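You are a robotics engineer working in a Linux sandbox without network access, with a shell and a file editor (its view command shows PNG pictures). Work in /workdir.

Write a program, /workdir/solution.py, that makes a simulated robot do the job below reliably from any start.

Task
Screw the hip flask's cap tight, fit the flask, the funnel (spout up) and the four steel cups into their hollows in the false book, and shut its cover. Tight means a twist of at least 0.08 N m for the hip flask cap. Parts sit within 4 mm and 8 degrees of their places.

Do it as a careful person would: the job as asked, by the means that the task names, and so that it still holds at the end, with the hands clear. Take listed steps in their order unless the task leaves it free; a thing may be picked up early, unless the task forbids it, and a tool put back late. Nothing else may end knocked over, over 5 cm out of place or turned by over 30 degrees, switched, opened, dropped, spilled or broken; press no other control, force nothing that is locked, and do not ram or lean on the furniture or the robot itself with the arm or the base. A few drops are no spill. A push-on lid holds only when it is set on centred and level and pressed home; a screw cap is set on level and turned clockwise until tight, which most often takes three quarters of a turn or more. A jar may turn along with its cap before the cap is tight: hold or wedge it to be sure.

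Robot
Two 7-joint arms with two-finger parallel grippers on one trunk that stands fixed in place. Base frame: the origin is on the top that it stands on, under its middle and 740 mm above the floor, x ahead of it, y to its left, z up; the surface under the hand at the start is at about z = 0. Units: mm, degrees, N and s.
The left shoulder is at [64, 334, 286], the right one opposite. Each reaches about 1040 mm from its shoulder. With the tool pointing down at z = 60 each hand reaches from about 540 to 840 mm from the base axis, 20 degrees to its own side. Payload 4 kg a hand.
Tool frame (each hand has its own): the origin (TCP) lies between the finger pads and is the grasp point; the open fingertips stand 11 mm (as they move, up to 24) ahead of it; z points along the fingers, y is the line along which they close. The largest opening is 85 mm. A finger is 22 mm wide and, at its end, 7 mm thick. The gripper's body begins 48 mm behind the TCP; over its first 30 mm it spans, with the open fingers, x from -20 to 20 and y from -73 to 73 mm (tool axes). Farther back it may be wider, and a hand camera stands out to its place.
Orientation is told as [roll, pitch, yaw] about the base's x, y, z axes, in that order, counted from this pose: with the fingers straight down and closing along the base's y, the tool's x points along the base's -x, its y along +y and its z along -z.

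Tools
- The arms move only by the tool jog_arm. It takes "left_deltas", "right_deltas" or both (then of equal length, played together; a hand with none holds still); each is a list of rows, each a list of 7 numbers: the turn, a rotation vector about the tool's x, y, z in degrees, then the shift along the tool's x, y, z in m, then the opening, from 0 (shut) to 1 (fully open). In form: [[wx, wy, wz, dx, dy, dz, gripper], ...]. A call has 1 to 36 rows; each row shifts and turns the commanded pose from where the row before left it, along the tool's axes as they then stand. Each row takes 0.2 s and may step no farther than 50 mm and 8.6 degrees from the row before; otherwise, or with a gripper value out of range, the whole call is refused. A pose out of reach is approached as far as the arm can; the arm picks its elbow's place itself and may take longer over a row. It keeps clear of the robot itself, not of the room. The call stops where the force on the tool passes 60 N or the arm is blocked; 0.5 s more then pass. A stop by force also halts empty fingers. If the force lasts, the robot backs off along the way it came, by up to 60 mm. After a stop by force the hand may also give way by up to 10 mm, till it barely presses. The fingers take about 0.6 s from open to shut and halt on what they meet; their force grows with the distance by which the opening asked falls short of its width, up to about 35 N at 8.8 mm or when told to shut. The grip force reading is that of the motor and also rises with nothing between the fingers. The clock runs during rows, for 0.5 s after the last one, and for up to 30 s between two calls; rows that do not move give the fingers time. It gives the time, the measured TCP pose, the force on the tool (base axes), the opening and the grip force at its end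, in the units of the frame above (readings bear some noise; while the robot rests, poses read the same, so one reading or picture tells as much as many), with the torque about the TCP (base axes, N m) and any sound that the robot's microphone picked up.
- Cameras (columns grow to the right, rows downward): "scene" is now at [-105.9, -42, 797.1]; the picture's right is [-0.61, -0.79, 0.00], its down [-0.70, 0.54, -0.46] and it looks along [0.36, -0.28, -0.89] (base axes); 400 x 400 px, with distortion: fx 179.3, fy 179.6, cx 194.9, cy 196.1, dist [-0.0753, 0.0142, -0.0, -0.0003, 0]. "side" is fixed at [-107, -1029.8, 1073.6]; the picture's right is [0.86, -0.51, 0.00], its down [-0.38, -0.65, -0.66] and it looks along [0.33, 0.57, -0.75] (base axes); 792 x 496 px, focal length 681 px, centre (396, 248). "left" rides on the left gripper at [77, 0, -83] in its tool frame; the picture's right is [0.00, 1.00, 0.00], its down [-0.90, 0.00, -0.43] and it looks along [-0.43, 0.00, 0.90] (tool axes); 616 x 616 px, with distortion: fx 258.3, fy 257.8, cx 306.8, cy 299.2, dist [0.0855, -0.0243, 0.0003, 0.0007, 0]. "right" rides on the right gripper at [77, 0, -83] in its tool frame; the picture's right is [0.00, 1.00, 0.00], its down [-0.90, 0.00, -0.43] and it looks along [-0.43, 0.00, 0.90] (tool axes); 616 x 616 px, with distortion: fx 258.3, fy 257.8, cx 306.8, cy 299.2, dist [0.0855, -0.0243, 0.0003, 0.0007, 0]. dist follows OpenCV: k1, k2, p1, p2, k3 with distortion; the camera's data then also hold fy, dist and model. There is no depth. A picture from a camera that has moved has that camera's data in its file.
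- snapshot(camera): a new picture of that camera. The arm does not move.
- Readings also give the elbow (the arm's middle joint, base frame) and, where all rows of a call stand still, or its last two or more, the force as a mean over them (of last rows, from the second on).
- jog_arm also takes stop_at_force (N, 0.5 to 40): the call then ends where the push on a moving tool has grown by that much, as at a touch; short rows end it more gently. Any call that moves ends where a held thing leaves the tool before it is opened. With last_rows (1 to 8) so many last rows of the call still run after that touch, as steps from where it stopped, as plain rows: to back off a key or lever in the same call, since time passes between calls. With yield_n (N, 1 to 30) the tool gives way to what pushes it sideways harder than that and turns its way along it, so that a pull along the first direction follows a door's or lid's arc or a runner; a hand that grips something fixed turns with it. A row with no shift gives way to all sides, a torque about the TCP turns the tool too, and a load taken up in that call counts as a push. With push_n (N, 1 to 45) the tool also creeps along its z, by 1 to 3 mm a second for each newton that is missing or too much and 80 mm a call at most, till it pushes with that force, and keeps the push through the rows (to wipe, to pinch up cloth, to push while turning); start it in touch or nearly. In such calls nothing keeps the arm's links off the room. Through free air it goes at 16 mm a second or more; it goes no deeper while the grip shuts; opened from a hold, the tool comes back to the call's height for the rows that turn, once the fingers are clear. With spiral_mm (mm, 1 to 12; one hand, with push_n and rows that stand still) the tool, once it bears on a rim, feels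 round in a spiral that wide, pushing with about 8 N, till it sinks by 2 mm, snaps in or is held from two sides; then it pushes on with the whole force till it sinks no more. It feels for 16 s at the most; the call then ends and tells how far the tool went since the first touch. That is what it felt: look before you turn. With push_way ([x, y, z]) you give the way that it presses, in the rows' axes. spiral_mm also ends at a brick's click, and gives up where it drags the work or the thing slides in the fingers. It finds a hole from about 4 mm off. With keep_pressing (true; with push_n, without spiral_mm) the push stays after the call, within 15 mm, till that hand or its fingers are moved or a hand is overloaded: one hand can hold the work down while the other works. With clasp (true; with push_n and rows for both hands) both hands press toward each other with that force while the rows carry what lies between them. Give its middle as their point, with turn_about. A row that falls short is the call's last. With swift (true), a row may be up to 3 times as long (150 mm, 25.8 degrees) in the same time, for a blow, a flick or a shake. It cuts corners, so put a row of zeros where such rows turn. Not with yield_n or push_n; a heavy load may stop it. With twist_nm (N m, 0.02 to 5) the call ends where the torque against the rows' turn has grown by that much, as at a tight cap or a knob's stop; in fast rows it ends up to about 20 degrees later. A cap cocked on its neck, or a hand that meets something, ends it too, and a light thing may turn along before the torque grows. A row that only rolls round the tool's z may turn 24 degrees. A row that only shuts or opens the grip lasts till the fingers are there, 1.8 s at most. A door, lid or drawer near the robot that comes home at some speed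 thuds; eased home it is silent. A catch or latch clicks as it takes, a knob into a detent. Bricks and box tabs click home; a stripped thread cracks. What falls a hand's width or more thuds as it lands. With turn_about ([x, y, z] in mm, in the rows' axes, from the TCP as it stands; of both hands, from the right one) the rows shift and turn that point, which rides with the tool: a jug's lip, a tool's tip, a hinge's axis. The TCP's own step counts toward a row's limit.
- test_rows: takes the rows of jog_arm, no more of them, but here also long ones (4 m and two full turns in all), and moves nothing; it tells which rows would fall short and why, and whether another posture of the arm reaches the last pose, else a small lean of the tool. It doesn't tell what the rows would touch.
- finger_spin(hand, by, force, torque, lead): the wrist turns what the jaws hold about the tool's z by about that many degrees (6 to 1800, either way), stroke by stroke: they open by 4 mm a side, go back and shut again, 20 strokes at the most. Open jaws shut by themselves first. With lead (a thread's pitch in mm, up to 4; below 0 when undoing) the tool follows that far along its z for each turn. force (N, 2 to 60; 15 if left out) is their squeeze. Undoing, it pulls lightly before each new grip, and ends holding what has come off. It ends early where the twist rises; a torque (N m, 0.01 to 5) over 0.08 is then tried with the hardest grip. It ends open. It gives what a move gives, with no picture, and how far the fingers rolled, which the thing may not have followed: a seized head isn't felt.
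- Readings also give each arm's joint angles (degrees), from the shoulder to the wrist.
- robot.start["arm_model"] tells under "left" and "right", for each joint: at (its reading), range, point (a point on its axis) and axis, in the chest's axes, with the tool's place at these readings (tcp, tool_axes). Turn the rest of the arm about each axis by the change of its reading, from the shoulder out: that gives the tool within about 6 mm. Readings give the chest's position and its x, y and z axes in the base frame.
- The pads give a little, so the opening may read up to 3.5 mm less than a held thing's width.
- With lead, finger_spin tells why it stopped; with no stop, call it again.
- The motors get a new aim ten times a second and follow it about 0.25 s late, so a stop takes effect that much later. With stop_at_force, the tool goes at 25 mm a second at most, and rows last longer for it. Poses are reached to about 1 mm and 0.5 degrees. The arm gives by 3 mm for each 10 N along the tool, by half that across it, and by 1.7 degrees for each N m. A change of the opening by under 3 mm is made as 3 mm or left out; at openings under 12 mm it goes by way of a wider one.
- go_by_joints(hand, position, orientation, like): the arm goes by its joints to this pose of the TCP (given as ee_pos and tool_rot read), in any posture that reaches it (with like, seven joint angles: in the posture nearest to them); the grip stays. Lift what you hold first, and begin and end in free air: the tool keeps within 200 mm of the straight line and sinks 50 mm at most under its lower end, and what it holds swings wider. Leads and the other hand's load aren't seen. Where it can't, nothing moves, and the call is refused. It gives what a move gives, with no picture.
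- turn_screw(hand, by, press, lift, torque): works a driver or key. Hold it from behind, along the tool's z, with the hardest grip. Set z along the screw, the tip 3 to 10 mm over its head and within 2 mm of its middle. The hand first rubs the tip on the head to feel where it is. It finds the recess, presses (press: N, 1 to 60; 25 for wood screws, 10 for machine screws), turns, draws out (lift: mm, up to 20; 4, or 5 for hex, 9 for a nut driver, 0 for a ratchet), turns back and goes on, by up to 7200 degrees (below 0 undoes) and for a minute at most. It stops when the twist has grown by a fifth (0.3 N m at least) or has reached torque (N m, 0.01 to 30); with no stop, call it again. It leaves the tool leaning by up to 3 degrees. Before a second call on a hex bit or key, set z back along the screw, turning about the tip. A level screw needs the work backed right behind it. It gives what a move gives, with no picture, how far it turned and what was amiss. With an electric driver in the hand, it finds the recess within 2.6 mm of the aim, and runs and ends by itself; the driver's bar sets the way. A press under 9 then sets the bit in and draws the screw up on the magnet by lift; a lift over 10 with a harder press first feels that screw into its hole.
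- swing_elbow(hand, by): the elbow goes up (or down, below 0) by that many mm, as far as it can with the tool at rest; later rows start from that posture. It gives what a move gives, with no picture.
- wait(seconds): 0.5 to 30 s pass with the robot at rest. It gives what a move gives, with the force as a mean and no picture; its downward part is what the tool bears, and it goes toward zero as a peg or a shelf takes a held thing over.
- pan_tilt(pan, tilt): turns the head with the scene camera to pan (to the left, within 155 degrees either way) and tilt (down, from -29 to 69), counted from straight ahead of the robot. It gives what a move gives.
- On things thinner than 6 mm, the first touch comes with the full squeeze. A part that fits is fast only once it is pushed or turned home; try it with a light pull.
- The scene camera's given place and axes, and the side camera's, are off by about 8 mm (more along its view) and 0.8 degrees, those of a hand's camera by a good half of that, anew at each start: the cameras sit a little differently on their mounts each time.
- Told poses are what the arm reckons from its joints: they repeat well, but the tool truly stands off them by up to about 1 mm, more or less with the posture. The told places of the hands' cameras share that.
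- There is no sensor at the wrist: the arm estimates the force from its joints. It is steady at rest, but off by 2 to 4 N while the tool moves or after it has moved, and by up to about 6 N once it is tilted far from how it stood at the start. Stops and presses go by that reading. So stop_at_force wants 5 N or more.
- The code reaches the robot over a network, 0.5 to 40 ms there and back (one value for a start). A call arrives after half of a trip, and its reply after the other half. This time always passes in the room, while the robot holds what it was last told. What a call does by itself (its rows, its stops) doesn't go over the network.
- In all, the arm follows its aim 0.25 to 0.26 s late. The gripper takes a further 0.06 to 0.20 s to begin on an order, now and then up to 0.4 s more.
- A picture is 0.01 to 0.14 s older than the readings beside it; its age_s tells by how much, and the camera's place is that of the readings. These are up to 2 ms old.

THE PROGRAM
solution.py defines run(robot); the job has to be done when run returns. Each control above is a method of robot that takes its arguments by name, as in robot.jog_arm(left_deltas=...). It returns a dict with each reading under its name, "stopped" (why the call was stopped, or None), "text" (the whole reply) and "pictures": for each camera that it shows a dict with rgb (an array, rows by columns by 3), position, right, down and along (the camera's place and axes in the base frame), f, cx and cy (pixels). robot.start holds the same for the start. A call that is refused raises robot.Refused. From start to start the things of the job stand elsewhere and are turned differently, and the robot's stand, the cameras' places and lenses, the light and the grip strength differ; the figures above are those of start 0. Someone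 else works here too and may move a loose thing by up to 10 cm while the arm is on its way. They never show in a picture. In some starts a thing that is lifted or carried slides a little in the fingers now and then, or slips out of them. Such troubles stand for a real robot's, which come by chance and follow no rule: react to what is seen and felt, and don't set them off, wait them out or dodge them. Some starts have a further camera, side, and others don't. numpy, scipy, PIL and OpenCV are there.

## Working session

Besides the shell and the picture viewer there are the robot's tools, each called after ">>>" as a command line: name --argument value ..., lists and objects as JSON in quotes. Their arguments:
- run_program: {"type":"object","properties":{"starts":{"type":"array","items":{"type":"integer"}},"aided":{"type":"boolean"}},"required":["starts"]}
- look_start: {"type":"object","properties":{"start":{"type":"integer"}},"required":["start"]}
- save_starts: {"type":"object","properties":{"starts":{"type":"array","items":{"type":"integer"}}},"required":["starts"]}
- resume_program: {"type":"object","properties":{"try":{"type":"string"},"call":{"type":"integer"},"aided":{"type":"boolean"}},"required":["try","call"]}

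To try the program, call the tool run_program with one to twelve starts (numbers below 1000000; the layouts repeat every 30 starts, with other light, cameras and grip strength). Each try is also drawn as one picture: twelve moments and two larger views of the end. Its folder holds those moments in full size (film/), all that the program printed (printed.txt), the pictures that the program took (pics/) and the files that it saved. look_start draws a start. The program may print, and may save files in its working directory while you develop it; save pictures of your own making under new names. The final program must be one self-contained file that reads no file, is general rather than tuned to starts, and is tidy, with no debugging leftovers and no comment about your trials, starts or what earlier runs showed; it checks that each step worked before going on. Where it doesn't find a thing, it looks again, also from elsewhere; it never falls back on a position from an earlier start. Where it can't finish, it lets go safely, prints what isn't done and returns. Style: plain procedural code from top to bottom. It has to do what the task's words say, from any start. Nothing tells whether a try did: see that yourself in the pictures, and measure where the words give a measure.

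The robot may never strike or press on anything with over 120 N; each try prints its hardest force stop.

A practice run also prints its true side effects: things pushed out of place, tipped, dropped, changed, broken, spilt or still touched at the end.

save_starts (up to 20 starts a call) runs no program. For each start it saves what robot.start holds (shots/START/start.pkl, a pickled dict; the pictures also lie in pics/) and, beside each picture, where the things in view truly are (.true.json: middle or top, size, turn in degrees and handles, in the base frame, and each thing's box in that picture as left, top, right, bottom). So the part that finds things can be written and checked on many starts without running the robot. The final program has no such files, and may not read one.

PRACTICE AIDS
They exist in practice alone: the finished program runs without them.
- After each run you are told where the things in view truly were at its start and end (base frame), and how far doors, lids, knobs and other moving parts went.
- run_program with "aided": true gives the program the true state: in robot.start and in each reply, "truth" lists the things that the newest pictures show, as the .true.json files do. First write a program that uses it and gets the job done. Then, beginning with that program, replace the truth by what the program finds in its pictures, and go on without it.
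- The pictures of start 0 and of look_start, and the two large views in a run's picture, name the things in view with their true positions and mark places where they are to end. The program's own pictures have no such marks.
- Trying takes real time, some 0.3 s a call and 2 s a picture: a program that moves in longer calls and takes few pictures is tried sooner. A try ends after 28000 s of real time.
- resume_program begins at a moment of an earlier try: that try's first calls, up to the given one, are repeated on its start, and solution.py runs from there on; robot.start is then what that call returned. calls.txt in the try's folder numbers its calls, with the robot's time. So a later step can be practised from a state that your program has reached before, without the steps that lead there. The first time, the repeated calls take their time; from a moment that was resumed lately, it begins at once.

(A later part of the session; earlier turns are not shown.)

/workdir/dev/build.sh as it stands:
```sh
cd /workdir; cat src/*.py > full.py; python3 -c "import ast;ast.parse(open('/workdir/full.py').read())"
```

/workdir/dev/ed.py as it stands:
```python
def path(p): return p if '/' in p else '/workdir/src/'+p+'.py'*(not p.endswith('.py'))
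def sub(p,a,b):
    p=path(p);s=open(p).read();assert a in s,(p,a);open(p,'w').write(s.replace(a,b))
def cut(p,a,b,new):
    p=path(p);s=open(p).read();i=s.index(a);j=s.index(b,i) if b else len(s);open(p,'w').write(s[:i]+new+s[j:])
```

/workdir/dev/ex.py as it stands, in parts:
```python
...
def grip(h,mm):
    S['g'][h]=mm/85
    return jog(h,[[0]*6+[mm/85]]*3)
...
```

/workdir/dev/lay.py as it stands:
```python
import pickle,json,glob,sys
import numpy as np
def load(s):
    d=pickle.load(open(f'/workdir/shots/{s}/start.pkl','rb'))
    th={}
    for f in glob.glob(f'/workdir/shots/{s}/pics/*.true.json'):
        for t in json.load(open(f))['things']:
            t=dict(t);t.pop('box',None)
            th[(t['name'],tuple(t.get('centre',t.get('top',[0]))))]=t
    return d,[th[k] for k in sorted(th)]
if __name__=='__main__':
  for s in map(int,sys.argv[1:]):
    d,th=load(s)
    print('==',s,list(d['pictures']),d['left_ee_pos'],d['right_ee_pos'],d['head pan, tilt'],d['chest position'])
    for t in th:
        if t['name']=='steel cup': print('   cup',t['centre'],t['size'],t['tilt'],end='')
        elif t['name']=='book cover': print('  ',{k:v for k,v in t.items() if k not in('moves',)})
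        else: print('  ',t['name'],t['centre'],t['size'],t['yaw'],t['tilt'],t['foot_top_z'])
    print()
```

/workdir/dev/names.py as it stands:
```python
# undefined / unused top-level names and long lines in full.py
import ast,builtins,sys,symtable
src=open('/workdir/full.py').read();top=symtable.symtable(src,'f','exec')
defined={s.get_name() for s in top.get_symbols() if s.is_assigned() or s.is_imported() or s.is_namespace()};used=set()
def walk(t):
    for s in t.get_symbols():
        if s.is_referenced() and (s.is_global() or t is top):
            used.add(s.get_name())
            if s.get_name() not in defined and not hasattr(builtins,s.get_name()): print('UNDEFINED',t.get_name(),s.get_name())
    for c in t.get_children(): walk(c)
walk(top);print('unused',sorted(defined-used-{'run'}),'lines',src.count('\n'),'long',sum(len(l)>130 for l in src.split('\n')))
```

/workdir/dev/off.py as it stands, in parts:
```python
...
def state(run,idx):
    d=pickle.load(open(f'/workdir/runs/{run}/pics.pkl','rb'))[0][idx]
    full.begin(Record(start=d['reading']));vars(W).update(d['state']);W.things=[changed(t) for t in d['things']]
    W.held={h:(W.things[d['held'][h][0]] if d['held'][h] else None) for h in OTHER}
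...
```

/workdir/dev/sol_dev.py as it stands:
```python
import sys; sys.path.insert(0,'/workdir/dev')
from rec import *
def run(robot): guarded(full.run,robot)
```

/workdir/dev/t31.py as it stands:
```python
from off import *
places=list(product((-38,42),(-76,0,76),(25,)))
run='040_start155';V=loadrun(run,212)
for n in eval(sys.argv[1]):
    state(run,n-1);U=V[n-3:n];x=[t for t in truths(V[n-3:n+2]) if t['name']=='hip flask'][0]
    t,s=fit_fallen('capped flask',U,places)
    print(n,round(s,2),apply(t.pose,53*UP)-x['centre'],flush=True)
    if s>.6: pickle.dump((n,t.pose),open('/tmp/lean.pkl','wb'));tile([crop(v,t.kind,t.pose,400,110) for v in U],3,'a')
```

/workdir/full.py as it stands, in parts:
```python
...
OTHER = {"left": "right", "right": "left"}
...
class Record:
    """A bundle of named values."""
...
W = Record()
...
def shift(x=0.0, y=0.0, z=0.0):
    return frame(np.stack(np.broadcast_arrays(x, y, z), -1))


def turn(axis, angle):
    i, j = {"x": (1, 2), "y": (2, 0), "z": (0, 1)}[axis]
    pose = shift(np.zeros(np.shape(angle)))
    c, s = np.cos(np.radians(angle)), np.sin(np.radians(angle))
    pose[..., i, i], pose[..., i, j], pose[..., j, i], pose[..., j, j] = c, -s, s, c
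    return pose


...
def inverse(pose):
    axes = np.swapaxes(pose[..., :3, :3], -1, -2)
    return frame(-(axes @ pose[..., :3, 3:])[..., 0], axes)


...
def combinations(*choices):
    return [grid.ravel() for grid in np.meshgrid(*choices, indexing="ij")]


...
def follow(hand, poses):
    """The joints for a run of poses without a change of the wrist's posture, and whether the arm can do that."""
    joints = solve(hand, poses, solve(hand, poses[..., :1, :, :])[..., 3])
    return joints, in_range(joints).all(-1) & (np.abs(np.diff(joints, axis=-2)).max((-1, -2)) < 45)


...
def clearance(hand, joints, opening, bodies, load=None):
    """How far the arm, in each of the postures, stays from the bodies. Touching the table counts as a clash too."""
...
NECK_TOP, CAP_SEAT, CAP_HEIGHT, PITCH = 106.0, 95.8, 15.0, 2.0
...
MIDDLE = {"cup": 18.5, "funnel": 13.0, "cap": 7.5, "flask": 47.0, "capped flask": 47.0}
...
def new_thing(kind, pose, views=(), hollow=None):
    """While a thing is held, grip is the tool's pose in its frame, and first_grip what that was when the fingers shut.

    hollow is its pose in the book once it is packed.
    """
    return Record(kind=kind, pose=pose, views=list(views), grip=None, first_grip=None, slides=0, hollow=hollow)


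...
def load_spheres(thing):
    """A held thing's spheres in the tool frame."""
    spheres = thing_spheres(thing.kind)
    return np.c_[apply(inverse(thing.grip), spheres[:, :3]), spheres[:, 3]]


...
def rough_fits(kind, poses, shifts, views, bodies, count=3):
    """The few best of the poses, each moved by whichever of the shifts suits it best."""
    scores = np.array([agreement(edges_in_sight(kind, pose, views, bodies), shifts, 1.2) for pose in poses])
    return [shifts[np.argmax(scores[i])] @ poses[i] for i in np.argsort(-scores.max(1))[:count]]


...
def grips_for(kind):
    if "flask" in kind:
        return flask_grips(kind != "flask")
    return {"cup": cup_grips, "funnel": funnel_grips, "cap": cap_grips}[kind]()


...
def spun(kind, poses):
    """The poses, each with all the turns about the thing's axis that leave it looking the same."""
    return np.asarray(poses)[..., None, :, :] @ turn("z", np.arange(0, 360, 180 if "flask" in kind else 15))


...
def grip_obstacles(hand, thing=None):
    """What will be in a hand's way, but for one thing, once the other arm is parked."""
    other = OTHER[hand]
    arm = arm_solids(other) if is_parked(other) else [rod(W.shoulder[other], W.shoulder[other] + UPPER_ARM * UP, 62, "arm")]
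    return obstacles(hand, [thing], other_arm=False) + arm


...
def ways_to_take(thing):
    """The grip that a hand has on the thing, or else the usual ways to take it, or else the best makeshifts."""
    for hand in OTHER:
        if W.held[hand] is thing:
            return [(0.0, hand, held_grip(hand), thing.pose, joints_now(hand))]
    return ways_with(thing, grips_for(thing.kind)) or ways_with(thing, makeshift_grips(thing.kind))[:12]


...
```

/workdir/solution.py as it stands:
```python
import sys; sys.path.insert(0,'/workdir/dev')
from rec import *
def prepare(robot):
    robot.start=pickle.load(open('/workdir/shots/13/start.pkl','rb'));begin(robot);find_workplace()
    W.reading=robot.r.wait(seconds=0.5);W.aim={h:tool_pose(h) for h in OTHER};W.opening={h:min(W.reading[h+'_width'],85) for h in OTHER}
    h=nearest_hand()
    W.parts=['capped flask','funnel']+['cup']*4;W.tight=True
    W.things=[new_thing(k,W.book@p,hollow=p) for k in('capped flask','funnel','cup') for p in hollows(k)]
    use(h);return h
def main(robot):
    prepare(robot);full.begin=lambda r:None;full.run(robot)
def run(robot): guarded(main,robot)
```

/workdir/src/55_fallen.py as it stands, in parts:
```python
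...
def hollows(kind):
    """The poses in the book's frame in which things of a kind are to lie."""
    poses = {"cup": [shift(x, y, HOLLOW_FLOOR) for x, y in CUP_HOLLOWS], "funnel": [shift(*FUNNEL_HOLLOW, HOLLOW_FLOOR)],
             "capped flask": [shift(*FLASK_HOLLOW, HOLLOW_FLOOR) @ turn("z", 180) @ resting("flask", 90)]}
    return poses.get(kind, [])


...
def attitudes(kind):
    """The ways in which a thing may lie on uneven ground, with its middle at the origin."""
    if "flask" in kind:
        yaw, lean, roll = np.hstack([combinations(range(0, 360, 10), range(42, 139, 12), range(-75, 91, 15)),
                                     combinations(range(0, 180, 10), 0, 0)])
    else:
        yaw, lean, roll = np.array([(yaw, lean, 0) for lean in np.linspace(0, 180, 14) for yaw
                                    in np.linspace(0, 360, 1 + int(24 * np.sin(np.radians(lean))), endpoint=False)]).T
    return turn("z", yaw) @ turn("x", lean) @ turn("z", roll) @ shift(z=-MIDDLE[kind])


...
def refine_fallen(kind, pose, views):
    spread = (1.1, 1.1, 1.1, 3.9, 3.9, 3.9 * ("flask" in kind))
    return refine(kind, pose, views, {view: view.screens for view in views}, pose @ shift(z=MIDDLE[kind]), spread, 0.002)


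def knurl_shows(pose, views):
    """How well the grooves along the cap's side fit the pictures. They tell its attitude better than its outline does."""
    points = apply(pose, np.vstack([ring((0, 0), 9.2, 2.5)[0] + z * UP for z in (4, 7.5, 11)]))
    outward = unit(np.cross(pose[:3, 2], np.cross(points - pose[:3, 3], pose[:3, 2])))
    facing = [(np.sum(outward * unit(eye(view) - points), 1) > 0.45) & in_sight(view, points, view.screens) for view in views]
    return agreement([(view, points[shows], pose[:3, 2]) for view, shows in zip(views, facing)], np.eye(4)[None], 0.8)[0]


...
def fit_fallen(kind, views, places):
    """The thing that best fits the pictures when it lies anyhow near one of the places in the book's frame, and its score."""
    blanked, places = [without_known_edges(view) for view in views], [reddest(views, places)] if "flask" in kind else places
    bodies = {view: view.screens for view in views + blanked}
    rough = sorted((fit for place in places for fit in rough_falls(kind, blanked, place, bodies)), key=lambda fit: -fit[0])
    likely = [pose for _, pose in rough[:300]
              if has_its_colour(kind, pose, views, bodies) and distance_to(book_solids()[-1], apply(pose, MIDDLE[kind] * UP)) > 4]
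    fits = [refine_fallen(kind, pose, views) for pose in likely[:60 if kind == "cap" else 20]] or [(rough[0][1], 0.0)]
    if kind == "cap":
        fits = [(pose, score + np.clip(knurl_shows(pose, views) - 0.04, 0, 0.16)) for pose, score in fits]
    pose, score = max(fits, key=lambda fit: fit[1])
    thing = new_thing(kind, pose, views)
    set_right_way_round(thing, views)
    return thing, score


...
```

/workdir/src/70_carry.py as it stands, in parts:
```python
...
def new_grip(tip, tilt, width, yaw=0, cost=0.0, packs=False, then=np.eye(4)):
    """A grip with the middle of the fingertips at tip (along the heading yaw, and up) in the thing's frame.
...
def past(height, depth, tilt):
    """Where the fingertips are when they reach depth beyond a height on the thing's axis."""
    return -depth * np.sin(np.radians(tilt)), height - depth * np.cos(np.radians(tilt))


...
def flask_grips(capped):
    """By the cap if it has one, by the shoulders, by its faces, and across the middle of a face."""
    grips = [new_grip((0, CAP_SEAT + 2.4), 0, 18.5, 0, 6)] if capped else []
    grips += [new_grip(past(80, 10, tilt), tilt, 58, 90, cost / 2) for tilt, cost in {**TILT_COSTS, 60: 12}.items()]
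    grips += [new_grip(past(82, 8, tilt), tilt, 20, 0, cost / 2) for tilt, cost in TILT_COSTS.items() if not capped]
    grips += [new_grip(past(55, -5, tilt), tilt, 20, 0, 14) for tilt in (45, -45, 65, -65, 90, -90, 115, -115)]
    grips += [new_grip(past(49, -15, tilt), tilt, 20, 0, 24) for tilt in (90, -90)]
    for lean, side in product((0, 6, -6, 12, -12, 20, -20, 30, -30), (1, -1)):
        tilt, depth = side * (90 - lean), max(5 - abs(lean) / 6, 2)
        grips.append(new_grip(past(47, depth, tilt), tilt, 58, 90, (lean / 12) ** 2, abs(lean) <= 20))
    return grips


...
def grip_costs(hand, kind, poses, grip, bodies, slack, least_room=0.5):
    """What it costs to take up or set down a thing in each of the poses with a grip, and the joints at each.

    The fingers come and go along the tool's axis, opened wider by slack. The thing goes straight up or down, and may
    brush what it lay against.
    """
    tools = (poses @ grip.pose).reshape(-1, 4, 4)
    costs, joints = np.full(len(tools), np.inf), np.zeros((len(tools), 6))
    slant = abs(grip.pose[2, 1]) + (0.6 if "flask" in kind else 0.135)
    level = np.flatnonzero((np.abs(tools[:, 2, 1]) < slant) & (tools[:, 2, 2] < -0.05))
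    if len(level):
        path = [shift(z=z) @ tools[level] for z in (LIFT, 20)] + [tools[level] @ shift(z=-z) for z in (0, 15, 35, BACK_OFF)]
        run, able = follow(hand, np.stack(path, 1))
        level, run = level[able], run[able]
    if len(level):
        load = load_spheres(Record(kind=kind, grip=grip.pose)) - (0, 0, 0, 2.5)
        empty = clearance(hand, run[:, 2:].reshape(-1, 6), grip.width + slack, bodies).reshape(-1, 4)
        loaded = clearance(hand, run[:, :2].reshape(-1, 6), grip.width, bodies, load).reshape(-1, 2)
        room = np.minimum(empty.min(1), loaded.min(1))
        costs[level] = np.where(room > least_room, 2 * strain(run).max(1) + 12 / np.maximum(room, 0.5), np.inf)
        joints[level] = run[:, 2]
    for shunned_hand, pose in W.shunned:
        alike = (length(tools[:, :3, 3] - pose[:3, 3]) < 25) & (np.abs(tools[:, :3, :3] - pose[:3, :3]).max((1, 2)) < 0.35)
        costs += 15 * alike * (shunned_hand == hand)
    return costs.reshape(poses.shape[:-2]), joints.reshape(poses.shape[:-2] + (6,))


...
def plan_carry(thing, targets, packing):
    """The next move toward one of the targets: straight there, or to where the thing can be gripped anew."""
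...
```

View /workdir/v/a.png

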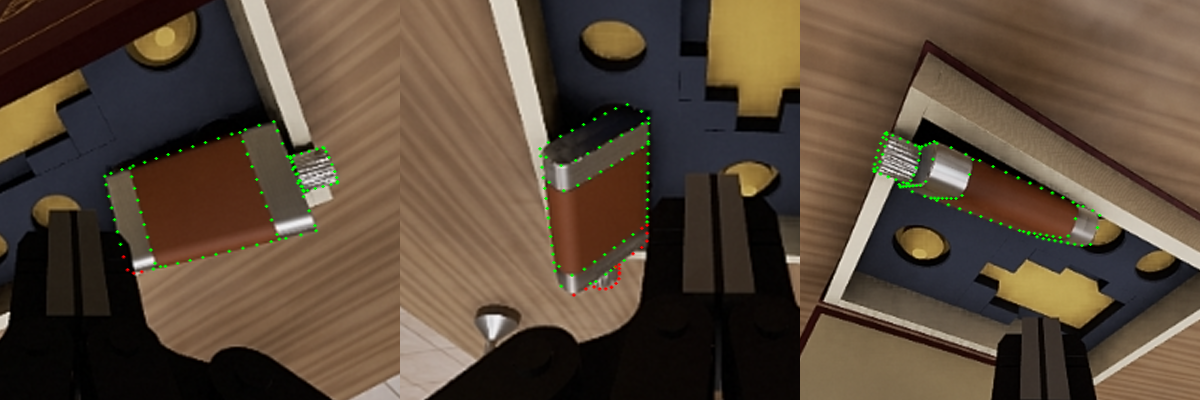

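```bash
cd /workdir/dev; cat > t32.py <<'E'
from off import *
n,pose=pickle.load(open('/tmp/lean.pkl','rb'));state('040_start155',n-1);W.clutter=[]
t=new_thing('capped flask',pose);W.things.append(t);print(np.round(inverse(W.book)@pose,2).tolist(),W.cover,W.book[:3,3])
np.set_printoptions(precision=2)
for cov in(91,150):
  W.cover=cov
  for hand in OTHER:
    bodies=grip_obstacles(hand,t)
    for g in grips_for(t.kind):
        if g.width==20:
            for p in spun(t.kind,pose):
                T=p@g.pose
                if T[2,2]<-.05:
                    path=[shift(z=z)@T for z in(55,20)]+[T@shift(z=-z) for z in(0,15,35,70)]
                    run,able=follow(hand,np.array(path)[None]);run=run[0]
                    load=load_spheres(Record(kind=t.kind,grip=g.pose))-(0,0,0,2.5)
                    if able[0]: print(cov,hand,g.tilt,g.cost,T[2,1:3],clearance(hand,run[2:],34,bodies),clearance(hand,run[:2],20,bodies,load))
  print([(round(c),h,g.tilt,g.width,g.slack) for c,h,g,*_ in ways_to_take(t)][:4])
E
python3 t32.py
```

```text
[[-0.68, -0.73, 0.02, 55.14], [0.15, -0.11, 0.98, 10.61], [-0.71, 0.68, 0.18, 38.52], [0.0, 0.0, 0.0, 1.0]] 91.5 [ 333.8 -263.1    0. ]
91 left 115 14 [-0.68 -0.57] [-86.53 -85.73 -81.56 -79.62] [-86.53 -86.53]
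91 left -115 14 [ 0.68 -0.57] [-86.53 -85.73 -81.56 -79.62] [-86.53 -86.53]
91 right 45 14 [-0.68 -0.63] [-6.18 -3.65  9.26 36.47] [40.95  7.52]
91 right -45 14 [ 0.68 -0.63] [-6.18 -3.65  9.26 36.47] [40.95  7.52]
[]
150 left 115 14 [-0.68 -0.57] [-86.53 -85.73 -81.56 -79.62] [-86.53 -86.53]
150 left -115 14 [ 0.68 -0.57] [-86.53 -85.73 -81.56 -79.62] [-86.53 -86.53]
150 right 45 14 [-0.68 -0.63] [-6.18 -3.65  9.26 36.47] [40.95  7.52]
150 right -45 14 [ 0.68 -0.63] [-6.18 -3.65  9.26 36.47] [40.95  7.52]
[]
```

```bash
cd /workdir/dev; python3 - <<'E'
from ed import *
sub('70_carry.py','''    grips = [new_grip((0, CAP_SEAT + 2.4), 0, 18.5, 0, 6)] if capped else []
''','''    grips = [new_grip((0, CAP_SEAT + 2.4), 0, 18.5, 0, 6)] if capped else []
    grips += [new_grip(past(CAP_SEAT + 12, 5, tilt), tilt, 18.5, yaw, 40)
              for tilt, yaw in product((70, -70), range(0, 180, 45)) if capped]
''')
sub('70_carry.py','(0.6 if "flask" in kind else 0.135)','(0.75 if "flask" in kind else 0.135)')
sub('55_fallen.py','likely[:60 if kind == "cap" else 20]','likely[:20 if kind in ("cup", "funnel") else 60]')
E
cd ..; sh dev/build.sh; cd dev; python3 names.py; grep -n "flask_grips\|grips_for" ../src/*.py; cat >> t32.py <<'E'
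W.cover=91.
p=plan_carry(t,W.book@np.array(hollows(t.kind)),True);print(p.cost,p.hand,p.grip.tilt,p.grip.width,p.target)
E
python3 t32.py | grep -v "^91\|^150"; (timeout 500 python3 t31.py "(35,72,119)" > /tmp/a.txt 2>&1 & timeout 500 python3 t31.py "(181,210)" > /tmp/b.txt 2>&1; wait); cat /tmp/a.txt /tmp/b.txt
```

```text
unused [] lines 2501 long 0
../src/70_carry.py:54:def flask_grips(capped):
../src/70_carry.py:69:def grips_for(kind):
../src/70_carry.py:71:        return flask_grips(kind != "flask")
../src/70_carry.py:78:    for grip, lean, aside in product(grips_for(kind), (0, 20, -20), (0, 6, -6)):
../src/70_carry.py:157:    return ways_with(thing, grips_for(thing.kind)) or ways_with(thing, makeshift_grips(thing.kind))[:12]
../src/70_carry.py:204:             for hand in hands for grip in grips_for(thing.kind) if further]
../src/70_carry.py:229:            for hand, grip in product(OTHER, [grip for grip in grips_for(thing.kind) if grip.packs or not packing]):
../src/80_cap.py:21:        onward = [(0, hand, grips_for("cap")[0], grip_obstacles(hand, cap)) for hand in sorted(W.calibrated)]
../src/80_cap.py:43:    poses = turning_poses(hand, frame(place), frame(place + CAP_SEAT * UP) @ grips_for("cap")[0].pose)[::3]
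../src/80_cap.py:109:    note_grip(hand, flask, grips_for(flask.kind)[0], inverse(hanging))
../src/80_cap.py:168:    by_cap = grips_for(flask.kind)[0]
[[-0.68, -0.73, 0.02, 55.14], [0.15, -0.11, 0.98, 10.61], [-0.71, 0.68, 0.18, 38.52], [0.0, 0.0, 0.0, 1.0]] 91.5 [ 333.8 -263.1    0. ]
[(42, 'right', 70, 18.5, 14), (44, 'right', -70, 18.5, 14)]
[(8, 'right', 78, 58, 14), (8, 'right', 70, 58, 14), (8, 'right', -78, 58, 14), (9, 'right', -70, 58, 14)]
32.36227574140506 right -78 58 [[  -0.88   -0.      0.47  317.86]
 [  -0.47   -0.     -0.88 -170.52]
 [   0.     -1.      0.     16.  ]
 [   0.      0.      0.      1.  ]]
35 0.39 [-1.5 -0.4  4.3]
72 0.32 [-16.6  -9.7  21.8]
119 0.43 [-4.2 -0.8  5.9]
181 0.38 [-3.7 -0.8  5.9]
210 0.28 [-23.2  17.6  12.1]
```

```bash
cd /workdir/dev; python3 - <<'E'
from ed import *
sub('55_fallen.py','likely[:20 if kind in ("cup", "funnel") else 60]','likely[:60 if kind == "cap" else 20]')
sub('55_fallen.py','''    if kind == "cap":
        fits = [(pose, score + np''','''    if "flask" in kind:
        fits += [fit for pose, _ in sorted(fits, key=lambda fit: -fit[1])[:8] for fit in fits_round(kind, pose, views, blanked)]
    if kind == "cap":
        fits = [(pose, score + np''')
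sub('55_fallen.py','''def knurl_shows''','''def fits_round(kind, pose, views, blanked):
    """Further fits a little way round a pose, whether or not the thing would bear on anything there."""
    middle, bodies = pose @ shift(z=MIDDLE[kind]), {view: view.screens for view in blanked}
    x, y, z = combinations((-6, 0, 6), (-6, 0, 6), (-20, -10, 0, 10, 20))
    poses = middle @ turn("x", x) @ turn("y", y) @ turn("z", z) @ shift(z=-MIDDLE[kind])
    return [refine_fallen(kind, near, views)
            for near in rough_fits(kind, poses, shift(*combinations(*[range(-8, 9, 2)] * 3)), blanked, bodies, 2)]


def knurl_shows''')
E
cd ..; sh dev/build.sh; cd dev; python3 names.py;  (timeout 550 python3 t31.py "(35,72,119)" > /tmp/a.txt 2>&1 & timeout 550 python3 t31.py "(181,210)" > /tmp/b.txt 2>&1; wait); cat /tmp/a.txt /tmp/b.txt; cat sol_drop.py; cat fall.sh
```

```text
unused [] lines 2512 long 0
35 0.67 [ 1.1 -0.3  0.3]
72 0.34 [-12.1  11.8   7.9]
119 0.72 [1.  0.1 0.5]
181 0.71 [1.3 0.  0.4]
210 0.38 [-20.2  16.9  19. ]
# practice harness: the fingers are opened on purpose over the book, to exercise the recovery
import sys; sys.path.insert(0,'/workdir/dev')
from rec import *
_travel=full.travel;DONE=[];SEEN=[]
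def travel(hand,goal):
    t=W.held[hand];n=len(undone())
    if t is not None and W.tight and length(forward(hand,goal)[:2,3]-W.book[:2,3])<130 and n not in DONE:
        DONE.append(n);dice=np.random.default_rng(int(W.reading['time']*10))
        _travel(hand,goal)
        for _ in range(50):
            p=apply(W.book,(dice.uniform(-70,75),dice.uniform(-100,100),0));d=(p-middle_of(t))*(1,1,0)
            T=frame(d+15*UP)@W.aim[hand];q=solve(hand,T,goal[3])
            if length(d)>25 and in_range(q) and clearance(hand,q[None],85,obstacles(hand),load_spheres(t))[0]>3: break
        else: return
        rows=rows_along(W.aim[hand],[shift(z=15)@W.aim[hand],T],W.opening[hand],30)
        rows[-1][6]=(W.grip[hand].width+12)/85;rows+=[[0]*6+[rows[-1][6]]]*4
        W.robot.jog_arm(**{hand+'_deltas':rows});W.aim[hand]=T;log('DROP',t.kind);W.opening[hand]=0;move(hand,[shift(z=30)@T],rest=3)
    _travel(hand,goal)
full.travel=travel
def run(robot): guarded(full.run,robot)
cd /workdir/dev; export OMP_NUM_THREADS=1 OPENBLAS_NUM_THREADS=1; rm -f log.txt; (python3 f1.py 0 >/tmp/a 2>&1 & python3 f1.py 1 >/tmp/b 2>&1; wait); sort -n /tmp/a /tmp/b
```

```bash
cd /workdir/dev; timeout 570 sh fall.sh | cut -c1-130; cp sol_drop.py ../solution.py
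```

```text
                                             ~~~~^^^
                                             ~~~~^^^
                                 ~~~~~~~~~~~~~~^^^^^^^^^^^^^^^^^^^^^^^^^^^
                                 ~~~~~~~~~~~~~~^^^^^^^^^^^^^^^^^^^^^^^^^^^
                         ^^^^^^^^^
                         ^^^^^^^^^
                         ~~~~~~~~~~^^^^^^^^^^^^^^^^^^^^^^^^^^^^^^^^^^^^^^^^^^^^^^^^^^^^^^^^^^^^^^^^^^^^^^^^^^^^^
                         ~~~~~~~~~~^^^^^^^^^^^^^^^^^^^^^^^^^^^^^^^^^^^^^^^^^^^^^^^^^^^^^^^^^^^^^^^^^^^^^^^^^^^^^
                    ~~~~~~~~~~~^^^^^^^^^^^^^^^^^^^^^^
                    ~~~~~~~~~~~^^^^^^^^^^^^^^^^^^^^^^
            ~~~~~~~~~~~~~~^^^^^^^^^^^^^^
            ~~~~~~~~~~~~~~^^^^^^^^^^^^^^
           ~^^^^^^^^
           ~^^^^^^^^
           ~^^^^^^^^
           ~^^^^^^^^
           ~^^^^^^^^
           ~^^^^^^^^
       ~~~~~~~~~^^^^^^^^^^^^^^^^^^^^^^
       ~~~~~~~~~^^^^^^^^^^^^^^^^^^^^^^
    carry(the(kind), np.array(empty_hollows(kind)), packing=True)
    carry(the(kind), np.array(empty_hollows(kind)), packing=True)
    check_seated(hand, thing, [look(hand)])
    check_seated(hand, thing, [look(hand)])
    for k in('capped flask','funnel','cup'): pack(k)
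    for k in('capped flask','funnel','cup'): pack(k)
    for pose in [seat] + rough_fits(kind, np.vstack([askew, shift(z=(8, 12)) @ seat]), shifts, views, bodies, 4):
    for pose in [seat] + rough_fits(kind, np.vstack([askew, shift(z=(8, 12)) @ seat]), shifts, views, bodies, 4):
    if make_move(thing, plan, packing) and plan.final:
    if make_move(thing, plan, packing) and plan.final:
    if not (sits_in_hollow(thing, views) or sits_in_hollow(thing, close_views(hand, middle_of(thing), 3))):
    if not (sits_in_hollow(thing, views) or sits_in_hollow(thing, close_views(hand, middle_of(thing), 3))):
    k1, k2, p1, p2, k3 = view.dist
    k1, k2, p1, p2, k3 = view.dist
    pixels = project(view, points)
    pixels = project(view, points)
    scores = np.array([agreement(edges_in_sight(kind, pose, views, bodies), shifts, 1.2) for pose in poses])
    scores = np.array([agreement(edges_in_sight(kind, pose, views, bodies), shifts, 1.2) for pose in poses])
    seated, amiss = seat_scores(thing, views, bodies)
    seated, amiss = seat_scores(thing, views, bodies)
    set_down(plan.hand, plan.target, hollow)
    set_down(plan.hand, plan.target, hollow)
    shows = in_sight(view, apply(pose, points), bodies[view])
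    shows = in_sight(view, apply(pose, points), bodies[view])
    try: r=f(*a,**k)
    try: r=f(*a,**k)
    try: r=f(*a,**k)
    try: r=f(*a,**k)
    try: r=f(*a,**k)
    try: r=f(*a,**k)
    ~~~~~^^^^^^^^^^^^^^^^^^^^^^^^^^^^^^^^^^^^^^^^^^^^^^^^^^^^^^^^
    ~~~~~^^^^^^^^^^^^^^^^^^^^^^^^^^^^^^^^^^^^^^^^^^^^^^^^^^^^^^^^
    ~~~~~~~~^^^^^^^^^^^^^^^^^^^^^^^^^^^^^^^^
    ~~~~~~~~^^^^^^^^^^^^^^^^^^^^^^^^^^^^^^^^
    ~~~~~~~~~~~~^^^^^^^^^^^^^^^^^^^^^^^^^^^
    ~~~~~~~~~~~~^^^^^^^^^^^^^^^^^^^^^^^^^^^
  File "/workdir/dev/f1.py", line 16, in <module>
  File "/workdir/dev/f1.py", line 16, in <module>
  File "/workdir/dev/rec.py", line 66, in g
  File "/workdir/dev/rec.py", line 66, in g
  File "/workdir/dev/rec.py", line 66, in g
  File "/workdir/dev/rec.py", line 66, in g
  File "/workdir/dev/rec.py", line 66, in g
  File "/workdir/dev/rec.py", line 66, in g
  File "/workdir/full.py", line 1145, in seat_scores
  File "/workdir/full.py", line 1145, in seat_scores
  File "/workdir/full.py", line 1157, in sits_in_hollow
  File "/workdir/full.py", line 1157, in sits_in_hollow
  File "/workdir/full.py", line 1844, in check_seated
  File "/workdir/full.py", line 1844, in check_seated
  File "/workdir/full.py", line 1990, in set_down
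  File "/workdir/full.py", line 1990, in set_down
  File "/workdir/full.py", line 2007, in make_move
  File "/workdir/full.py", line 2007, in make_move
  File "/workdir/full.py", line 2068, in carry
  File "/workdir/full.py", line 2068, in carry
  File "/workdir/full.py", line 2419, in pack
  File "/workdir/full.py", line 2419, in pack
  File "/workdir/full.py", line 590, in project
  File "/workdir/full.py", line 590, in project
  File "/workdir/full.py", line 605, in in_sight
  File "/workdir/full.py", line 605, in in_sight
  File "/workdir/full.py", line 936, in edges_in_sight
  File "/workdir/full.py", line 936, in edges_in_sight
  File "/workdir/full.py", line 980, in rough_fits
  File "/workdir/full.py", line 980, in rough_fits
AttributeError: 'Record' object has no attribute 'dist'
AttributeError: 'Record' object has no attribute 'dist'
Traceback (most recent call last):
Traceback (most recent call last):
```

```bash
cd /workdir/dev; echo "full.check_seated=lambda *a:None" >> fake.py; tail -4 fake.py | cut -c1-200; timeout 570 sh fall.sh | cut -c1-130 | tail -32
```

```text
def tk(h,t,g,p,*a): W.robot.w[h]=g.width;return _take(h,t,g,p,*a)
def lg(h,o): W.robot.w[h]=0;return _let(h,o)
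full.take,full.let_go=tk,lg
full.check_seated=lambda *a:None
0 386s cpu52 MB134 RF-15 Rc0 RG0 M35]-75w20 RG70 RG96 cov91.0 RN-45 Ru-15 Ru-15 Lu-15 cov150.0 Ru-30 cov3.5 ok
1 307s cpu42 MB139 Rc-15 Rc0 RG0 M35]-75w58 RG70 RN-15 Ru-15 Ru-15 Ru-45 cov91.0 Ru-15 cov3.5 ok
2 389s cpu38 MB148 Rc0 RG0 M35]-75w20 RG78 RN-15 Ru-15 Ru-15 Ru-30 cov91.0 Lu-45 Lu-15 cov3.5 ok
3 255s cpu18 MB139 RF15 Rc0 RG0 M70]-75w20 RG84 RN0 Ru15 Ru-15 Ru-15 Ru-30 cov3.5 ok
4 299s cpu26 MB148 RF84 Rc0 RG0 M70]-75w58 RG84 RN0 Ru0 Ru0 Ru-30 cov91.0 Ru-45 Ru0 cov3.5 ok
5 270s cpu18 MB142 Rc0 RG0 M70]-75w20 RG84 RN0 Ru-15 Ru-15 Ru-15 Ru-15 cov3.5 ok
6 278s cpu33 MB148 Rc0 RG0 M35]-75w58 ~4 RG84 RN0 Ru0 Ru0 Ru-30 cov91.0 Ru-30 Ru0 cov3.5 ok
7 330s cpu57 MB142 Rc90 Rc60 RF84 Rc0 RG0 M35]-75w20 ~4 ~NOWAY ~3 RG84 RN0 Ru0 Ru15 Ru-15 Ru-45 cov3.5 ok
8 273s cpu16 MB148 Rc0 RG0 M35]-75w20 ~5 ~3 RG78 RN0 Ru0 Ru0 Ru-30 Ru-45 Ru0 cov3.5 ok
9 245s cpu18 MB142 Rc0 RG0 M35]-75w20 RG84 RN0 Ru0 Ru-15 Ru-15 Ru-30 cov3.5 ok
10 359s cpu21 MB148 Rc0 RG0 M35]-75w20 LG84 RN-45 Ru-15 Ru-15 Ru-15 cov91.0 Ru-15 cov3.5 ok
11 266s cpu28 MB142 Rc0 RG0 M35]-75w20 RG84 RN-15 Ru0 Ru-15 Ru-30 cov91.0 Ru-15 cov3.5 ok
12 282s cpu15 MB148 Rc0 RG0 M70]-75w58 RG78 RN0 Ru15 Ru-15 Ru-15 Ru-30 cov3.5 ok
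13 244s cpu18 MB142 Rc0 RG0 M70]-75w20 RG84 RN0 Ru0 Ru15 Ru-15 Ru-30 cov3.5 ok
14 271s cpu36 MB148 Lc0 LG0 M35]-75w20 LG84 LN0 Lu0 Lu-15 Lu-15 cov91.0 Ru0 ~4 cov3.5 ok
15 365s cpu20 MB142 RF-45 ~3 Lc0 ~3 LG0 M35]-75w20 LG84 RN-15 Ru-15 Ru-30 Ru-30 ~3 Lu-15 ~4 cov91.0 cov3.5 cov3.5 ok
16 313s cpu28 MB148 Rc0 RG0 M35]-75w20 RG84 cov91.0 RN-15 Ru0 Ru-15 Ru0 Ru-30 Ru0 cov3.5 ok
17 238s cpu19 MB142 Rc0 RG0 M70]-75w20 RG84 RN-30 Ru-15 Ru-15 Ru-15 Ru-15 cov3.5 ok
18 297s cpu39 MB148 Rc-15 Rc0 RG0 M35]-75w58 ~3 ~NOWAY ~NOWAY ~NOWAY ~3 RG78 RN0 Ru0 Ru-15 Ru-15 Ru-30 cov3.5 ok
19 285s cpu22 MB147 RF-45 Rc0 RG0 M70]-75w58 RG84 RN-15 Ru-15 Ru-15 Ru-15 Ru-45 cov3.5 ok
20 226s cpu16 MB148 Rc0 RG0 M70]-75w20 RG84 RN-15 Ru-15 Ru-15 Ru-30 Ru-45 cov3.5 ok
21 329s cpu38 MB147 Rc0 RG0 M35]-75w20 RG78 RN0 Ru15 Ru-15 Ru-15 cov91.0 Lu0 ~5 cov3.5 ok
22 258s cpu20 MB148 Rc0 RG0 M70]-75w20 RG78 RN0 Ru0 Ru0 Ru-15 Ru-30 cov3.5 ok
23 296s cpu22 MB147 Rc0 RG0 M35]-75w20 RG84 RN-15 Ru0 Ru0 Ru-15 Lu-15 cov3.5 ok
24 288s cpu38 MB148 Rc0 RG0 M35]-75w20 RG78 RN0 Ru0 Ru-15 cov91.0 Ru-15 Ru-45 Ru-15 cov3.5 ok
25 271s cpu19 MB147 Rc0 RG0 M35]-75w20 ~4 RG84 RN-30 Ru-15 Ru-15 Ru-15 Ru-30 cov3.5 ok
26 254s cpu27 MB148 Rc-30 Rc0 RG0 M70]-75w20 RG84 RN0 Ru-15 Ru-15 Ru-30 Ru-45 cov3.5 ok
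27 319s cpu32 MB147 Rc0 RG0 M35]-75w58 RG78 RN-15 Ru0 Ru0 Ru-30 cov91.0 Lu15 ~3 cov3.5 ok
28 298s cpu19 MB148 RF-30 Rc0 RG0 M70]-75w20 RG78 RN0 Ru-15 Ru-30 Ru-15 ~3 Ru-30 cov3.5 ok
29 299s cpu24 MB147 cov91.0 Rc0 RG0 M35]-75w58 cov150.0 RG84 RN-15 Ru-15 Ru-15 Ru-30 Ru-45 cov3.5 ok
```

```bash
cd /workdir; cp dev/sol_drop.py solution.py; cp full.py dev/full_048.py
```

```text
(no output)
```

>>> run_program --starts '[155]' --aided true

```text
start 155: the program ran to its end; ended at 1255 s after 736 calls; force stops 0; side effects: none; picture: runs/048_start155/film.png
truly, at the start (base frame, mm): false book middle [333.0, -263.0, 24.0], turned -152.0 degrees; hip flask middle [274.0, -496.0, 53.0], turned 73.0 degrees; small steel funnel middle [324.0, -612.0, 19.0], turned -169.0 degrees; steel cup middle [447.0, -592.0, 18.0], turned -32.0 degrees; steel cup middle [574.0, -619.0, 18.0], turned -121.0 degrees; steel cup middle [199.0, -49.0, 18.0], turned -155.0 degrees; steel cup middle [0.0, -128.0, 18.0], turned 76.0 degrees; hip flask cap middle [245.0, -565.0, 8.0], turned 116.0 degrees; book cover middle [481.0, -185.0, 94.0], turned to 150.0 degrees (shut 0.0, open 150.0)
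truly, at the end (base frame, mm): false book middle [332.0, -263.0, 24.0], turned -152.0 degrees; hip flask middle [341.0, -216.0, 16.0], turned -152.0 degrees; small steel funnel middle [395.0, -317.0, 25.0], turned -131.0 degrees; steel cup middle [304.0, -308.0, 24.0], turned -106.0 degrees; steel cup middle [280.0, -260.0, 24.0], turned -141.0 degrees; steel cup middle [330.0, -357.0, 24.0], turned -110.0 degrees; steel cup middle [255.0, -212.0, 24.0], turned -16.0 degrees; hip flask cap middle [365.0, -261.0, 16.0], turned 28.0 degrees
truly, parts that move: book cover turns from 0 (shut) to 150 (open) degrees: 150 at the start, -0 to 150 on the way, -0 at the end
At 343 s: the capped flask has slipped out of the fingers.
At 480 s: the funnel has slipped out of the fingers.
At 594 s: the cup has slipped out of the fingers.
At 618 s: the cup has slipped out of the fingers.
At 644 s: the cup did not come to lie between the fingers.
At 700 s: the cup has slipped out of the fingers.
At 829 s: the cup has slipped out of the fingers.
At 1032 s: the cup has slipped out of the fingers.
At 1147 s: the cup has slid in the fingers.
The job is done.
real 1749 sim 1254.6 MB 404
```

```bash
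cd /workdir; cp dev/sol_dev.py solution.py; grep "fit_fallen capped" runs/048_start155/log.txt
```

```text
395.2 fit_fallen capped flask 0.64 [ -3 -61  29] err[ 0.6 -0.8  1.2] tilt 92/90 pics 34 (100s) MB 326
```

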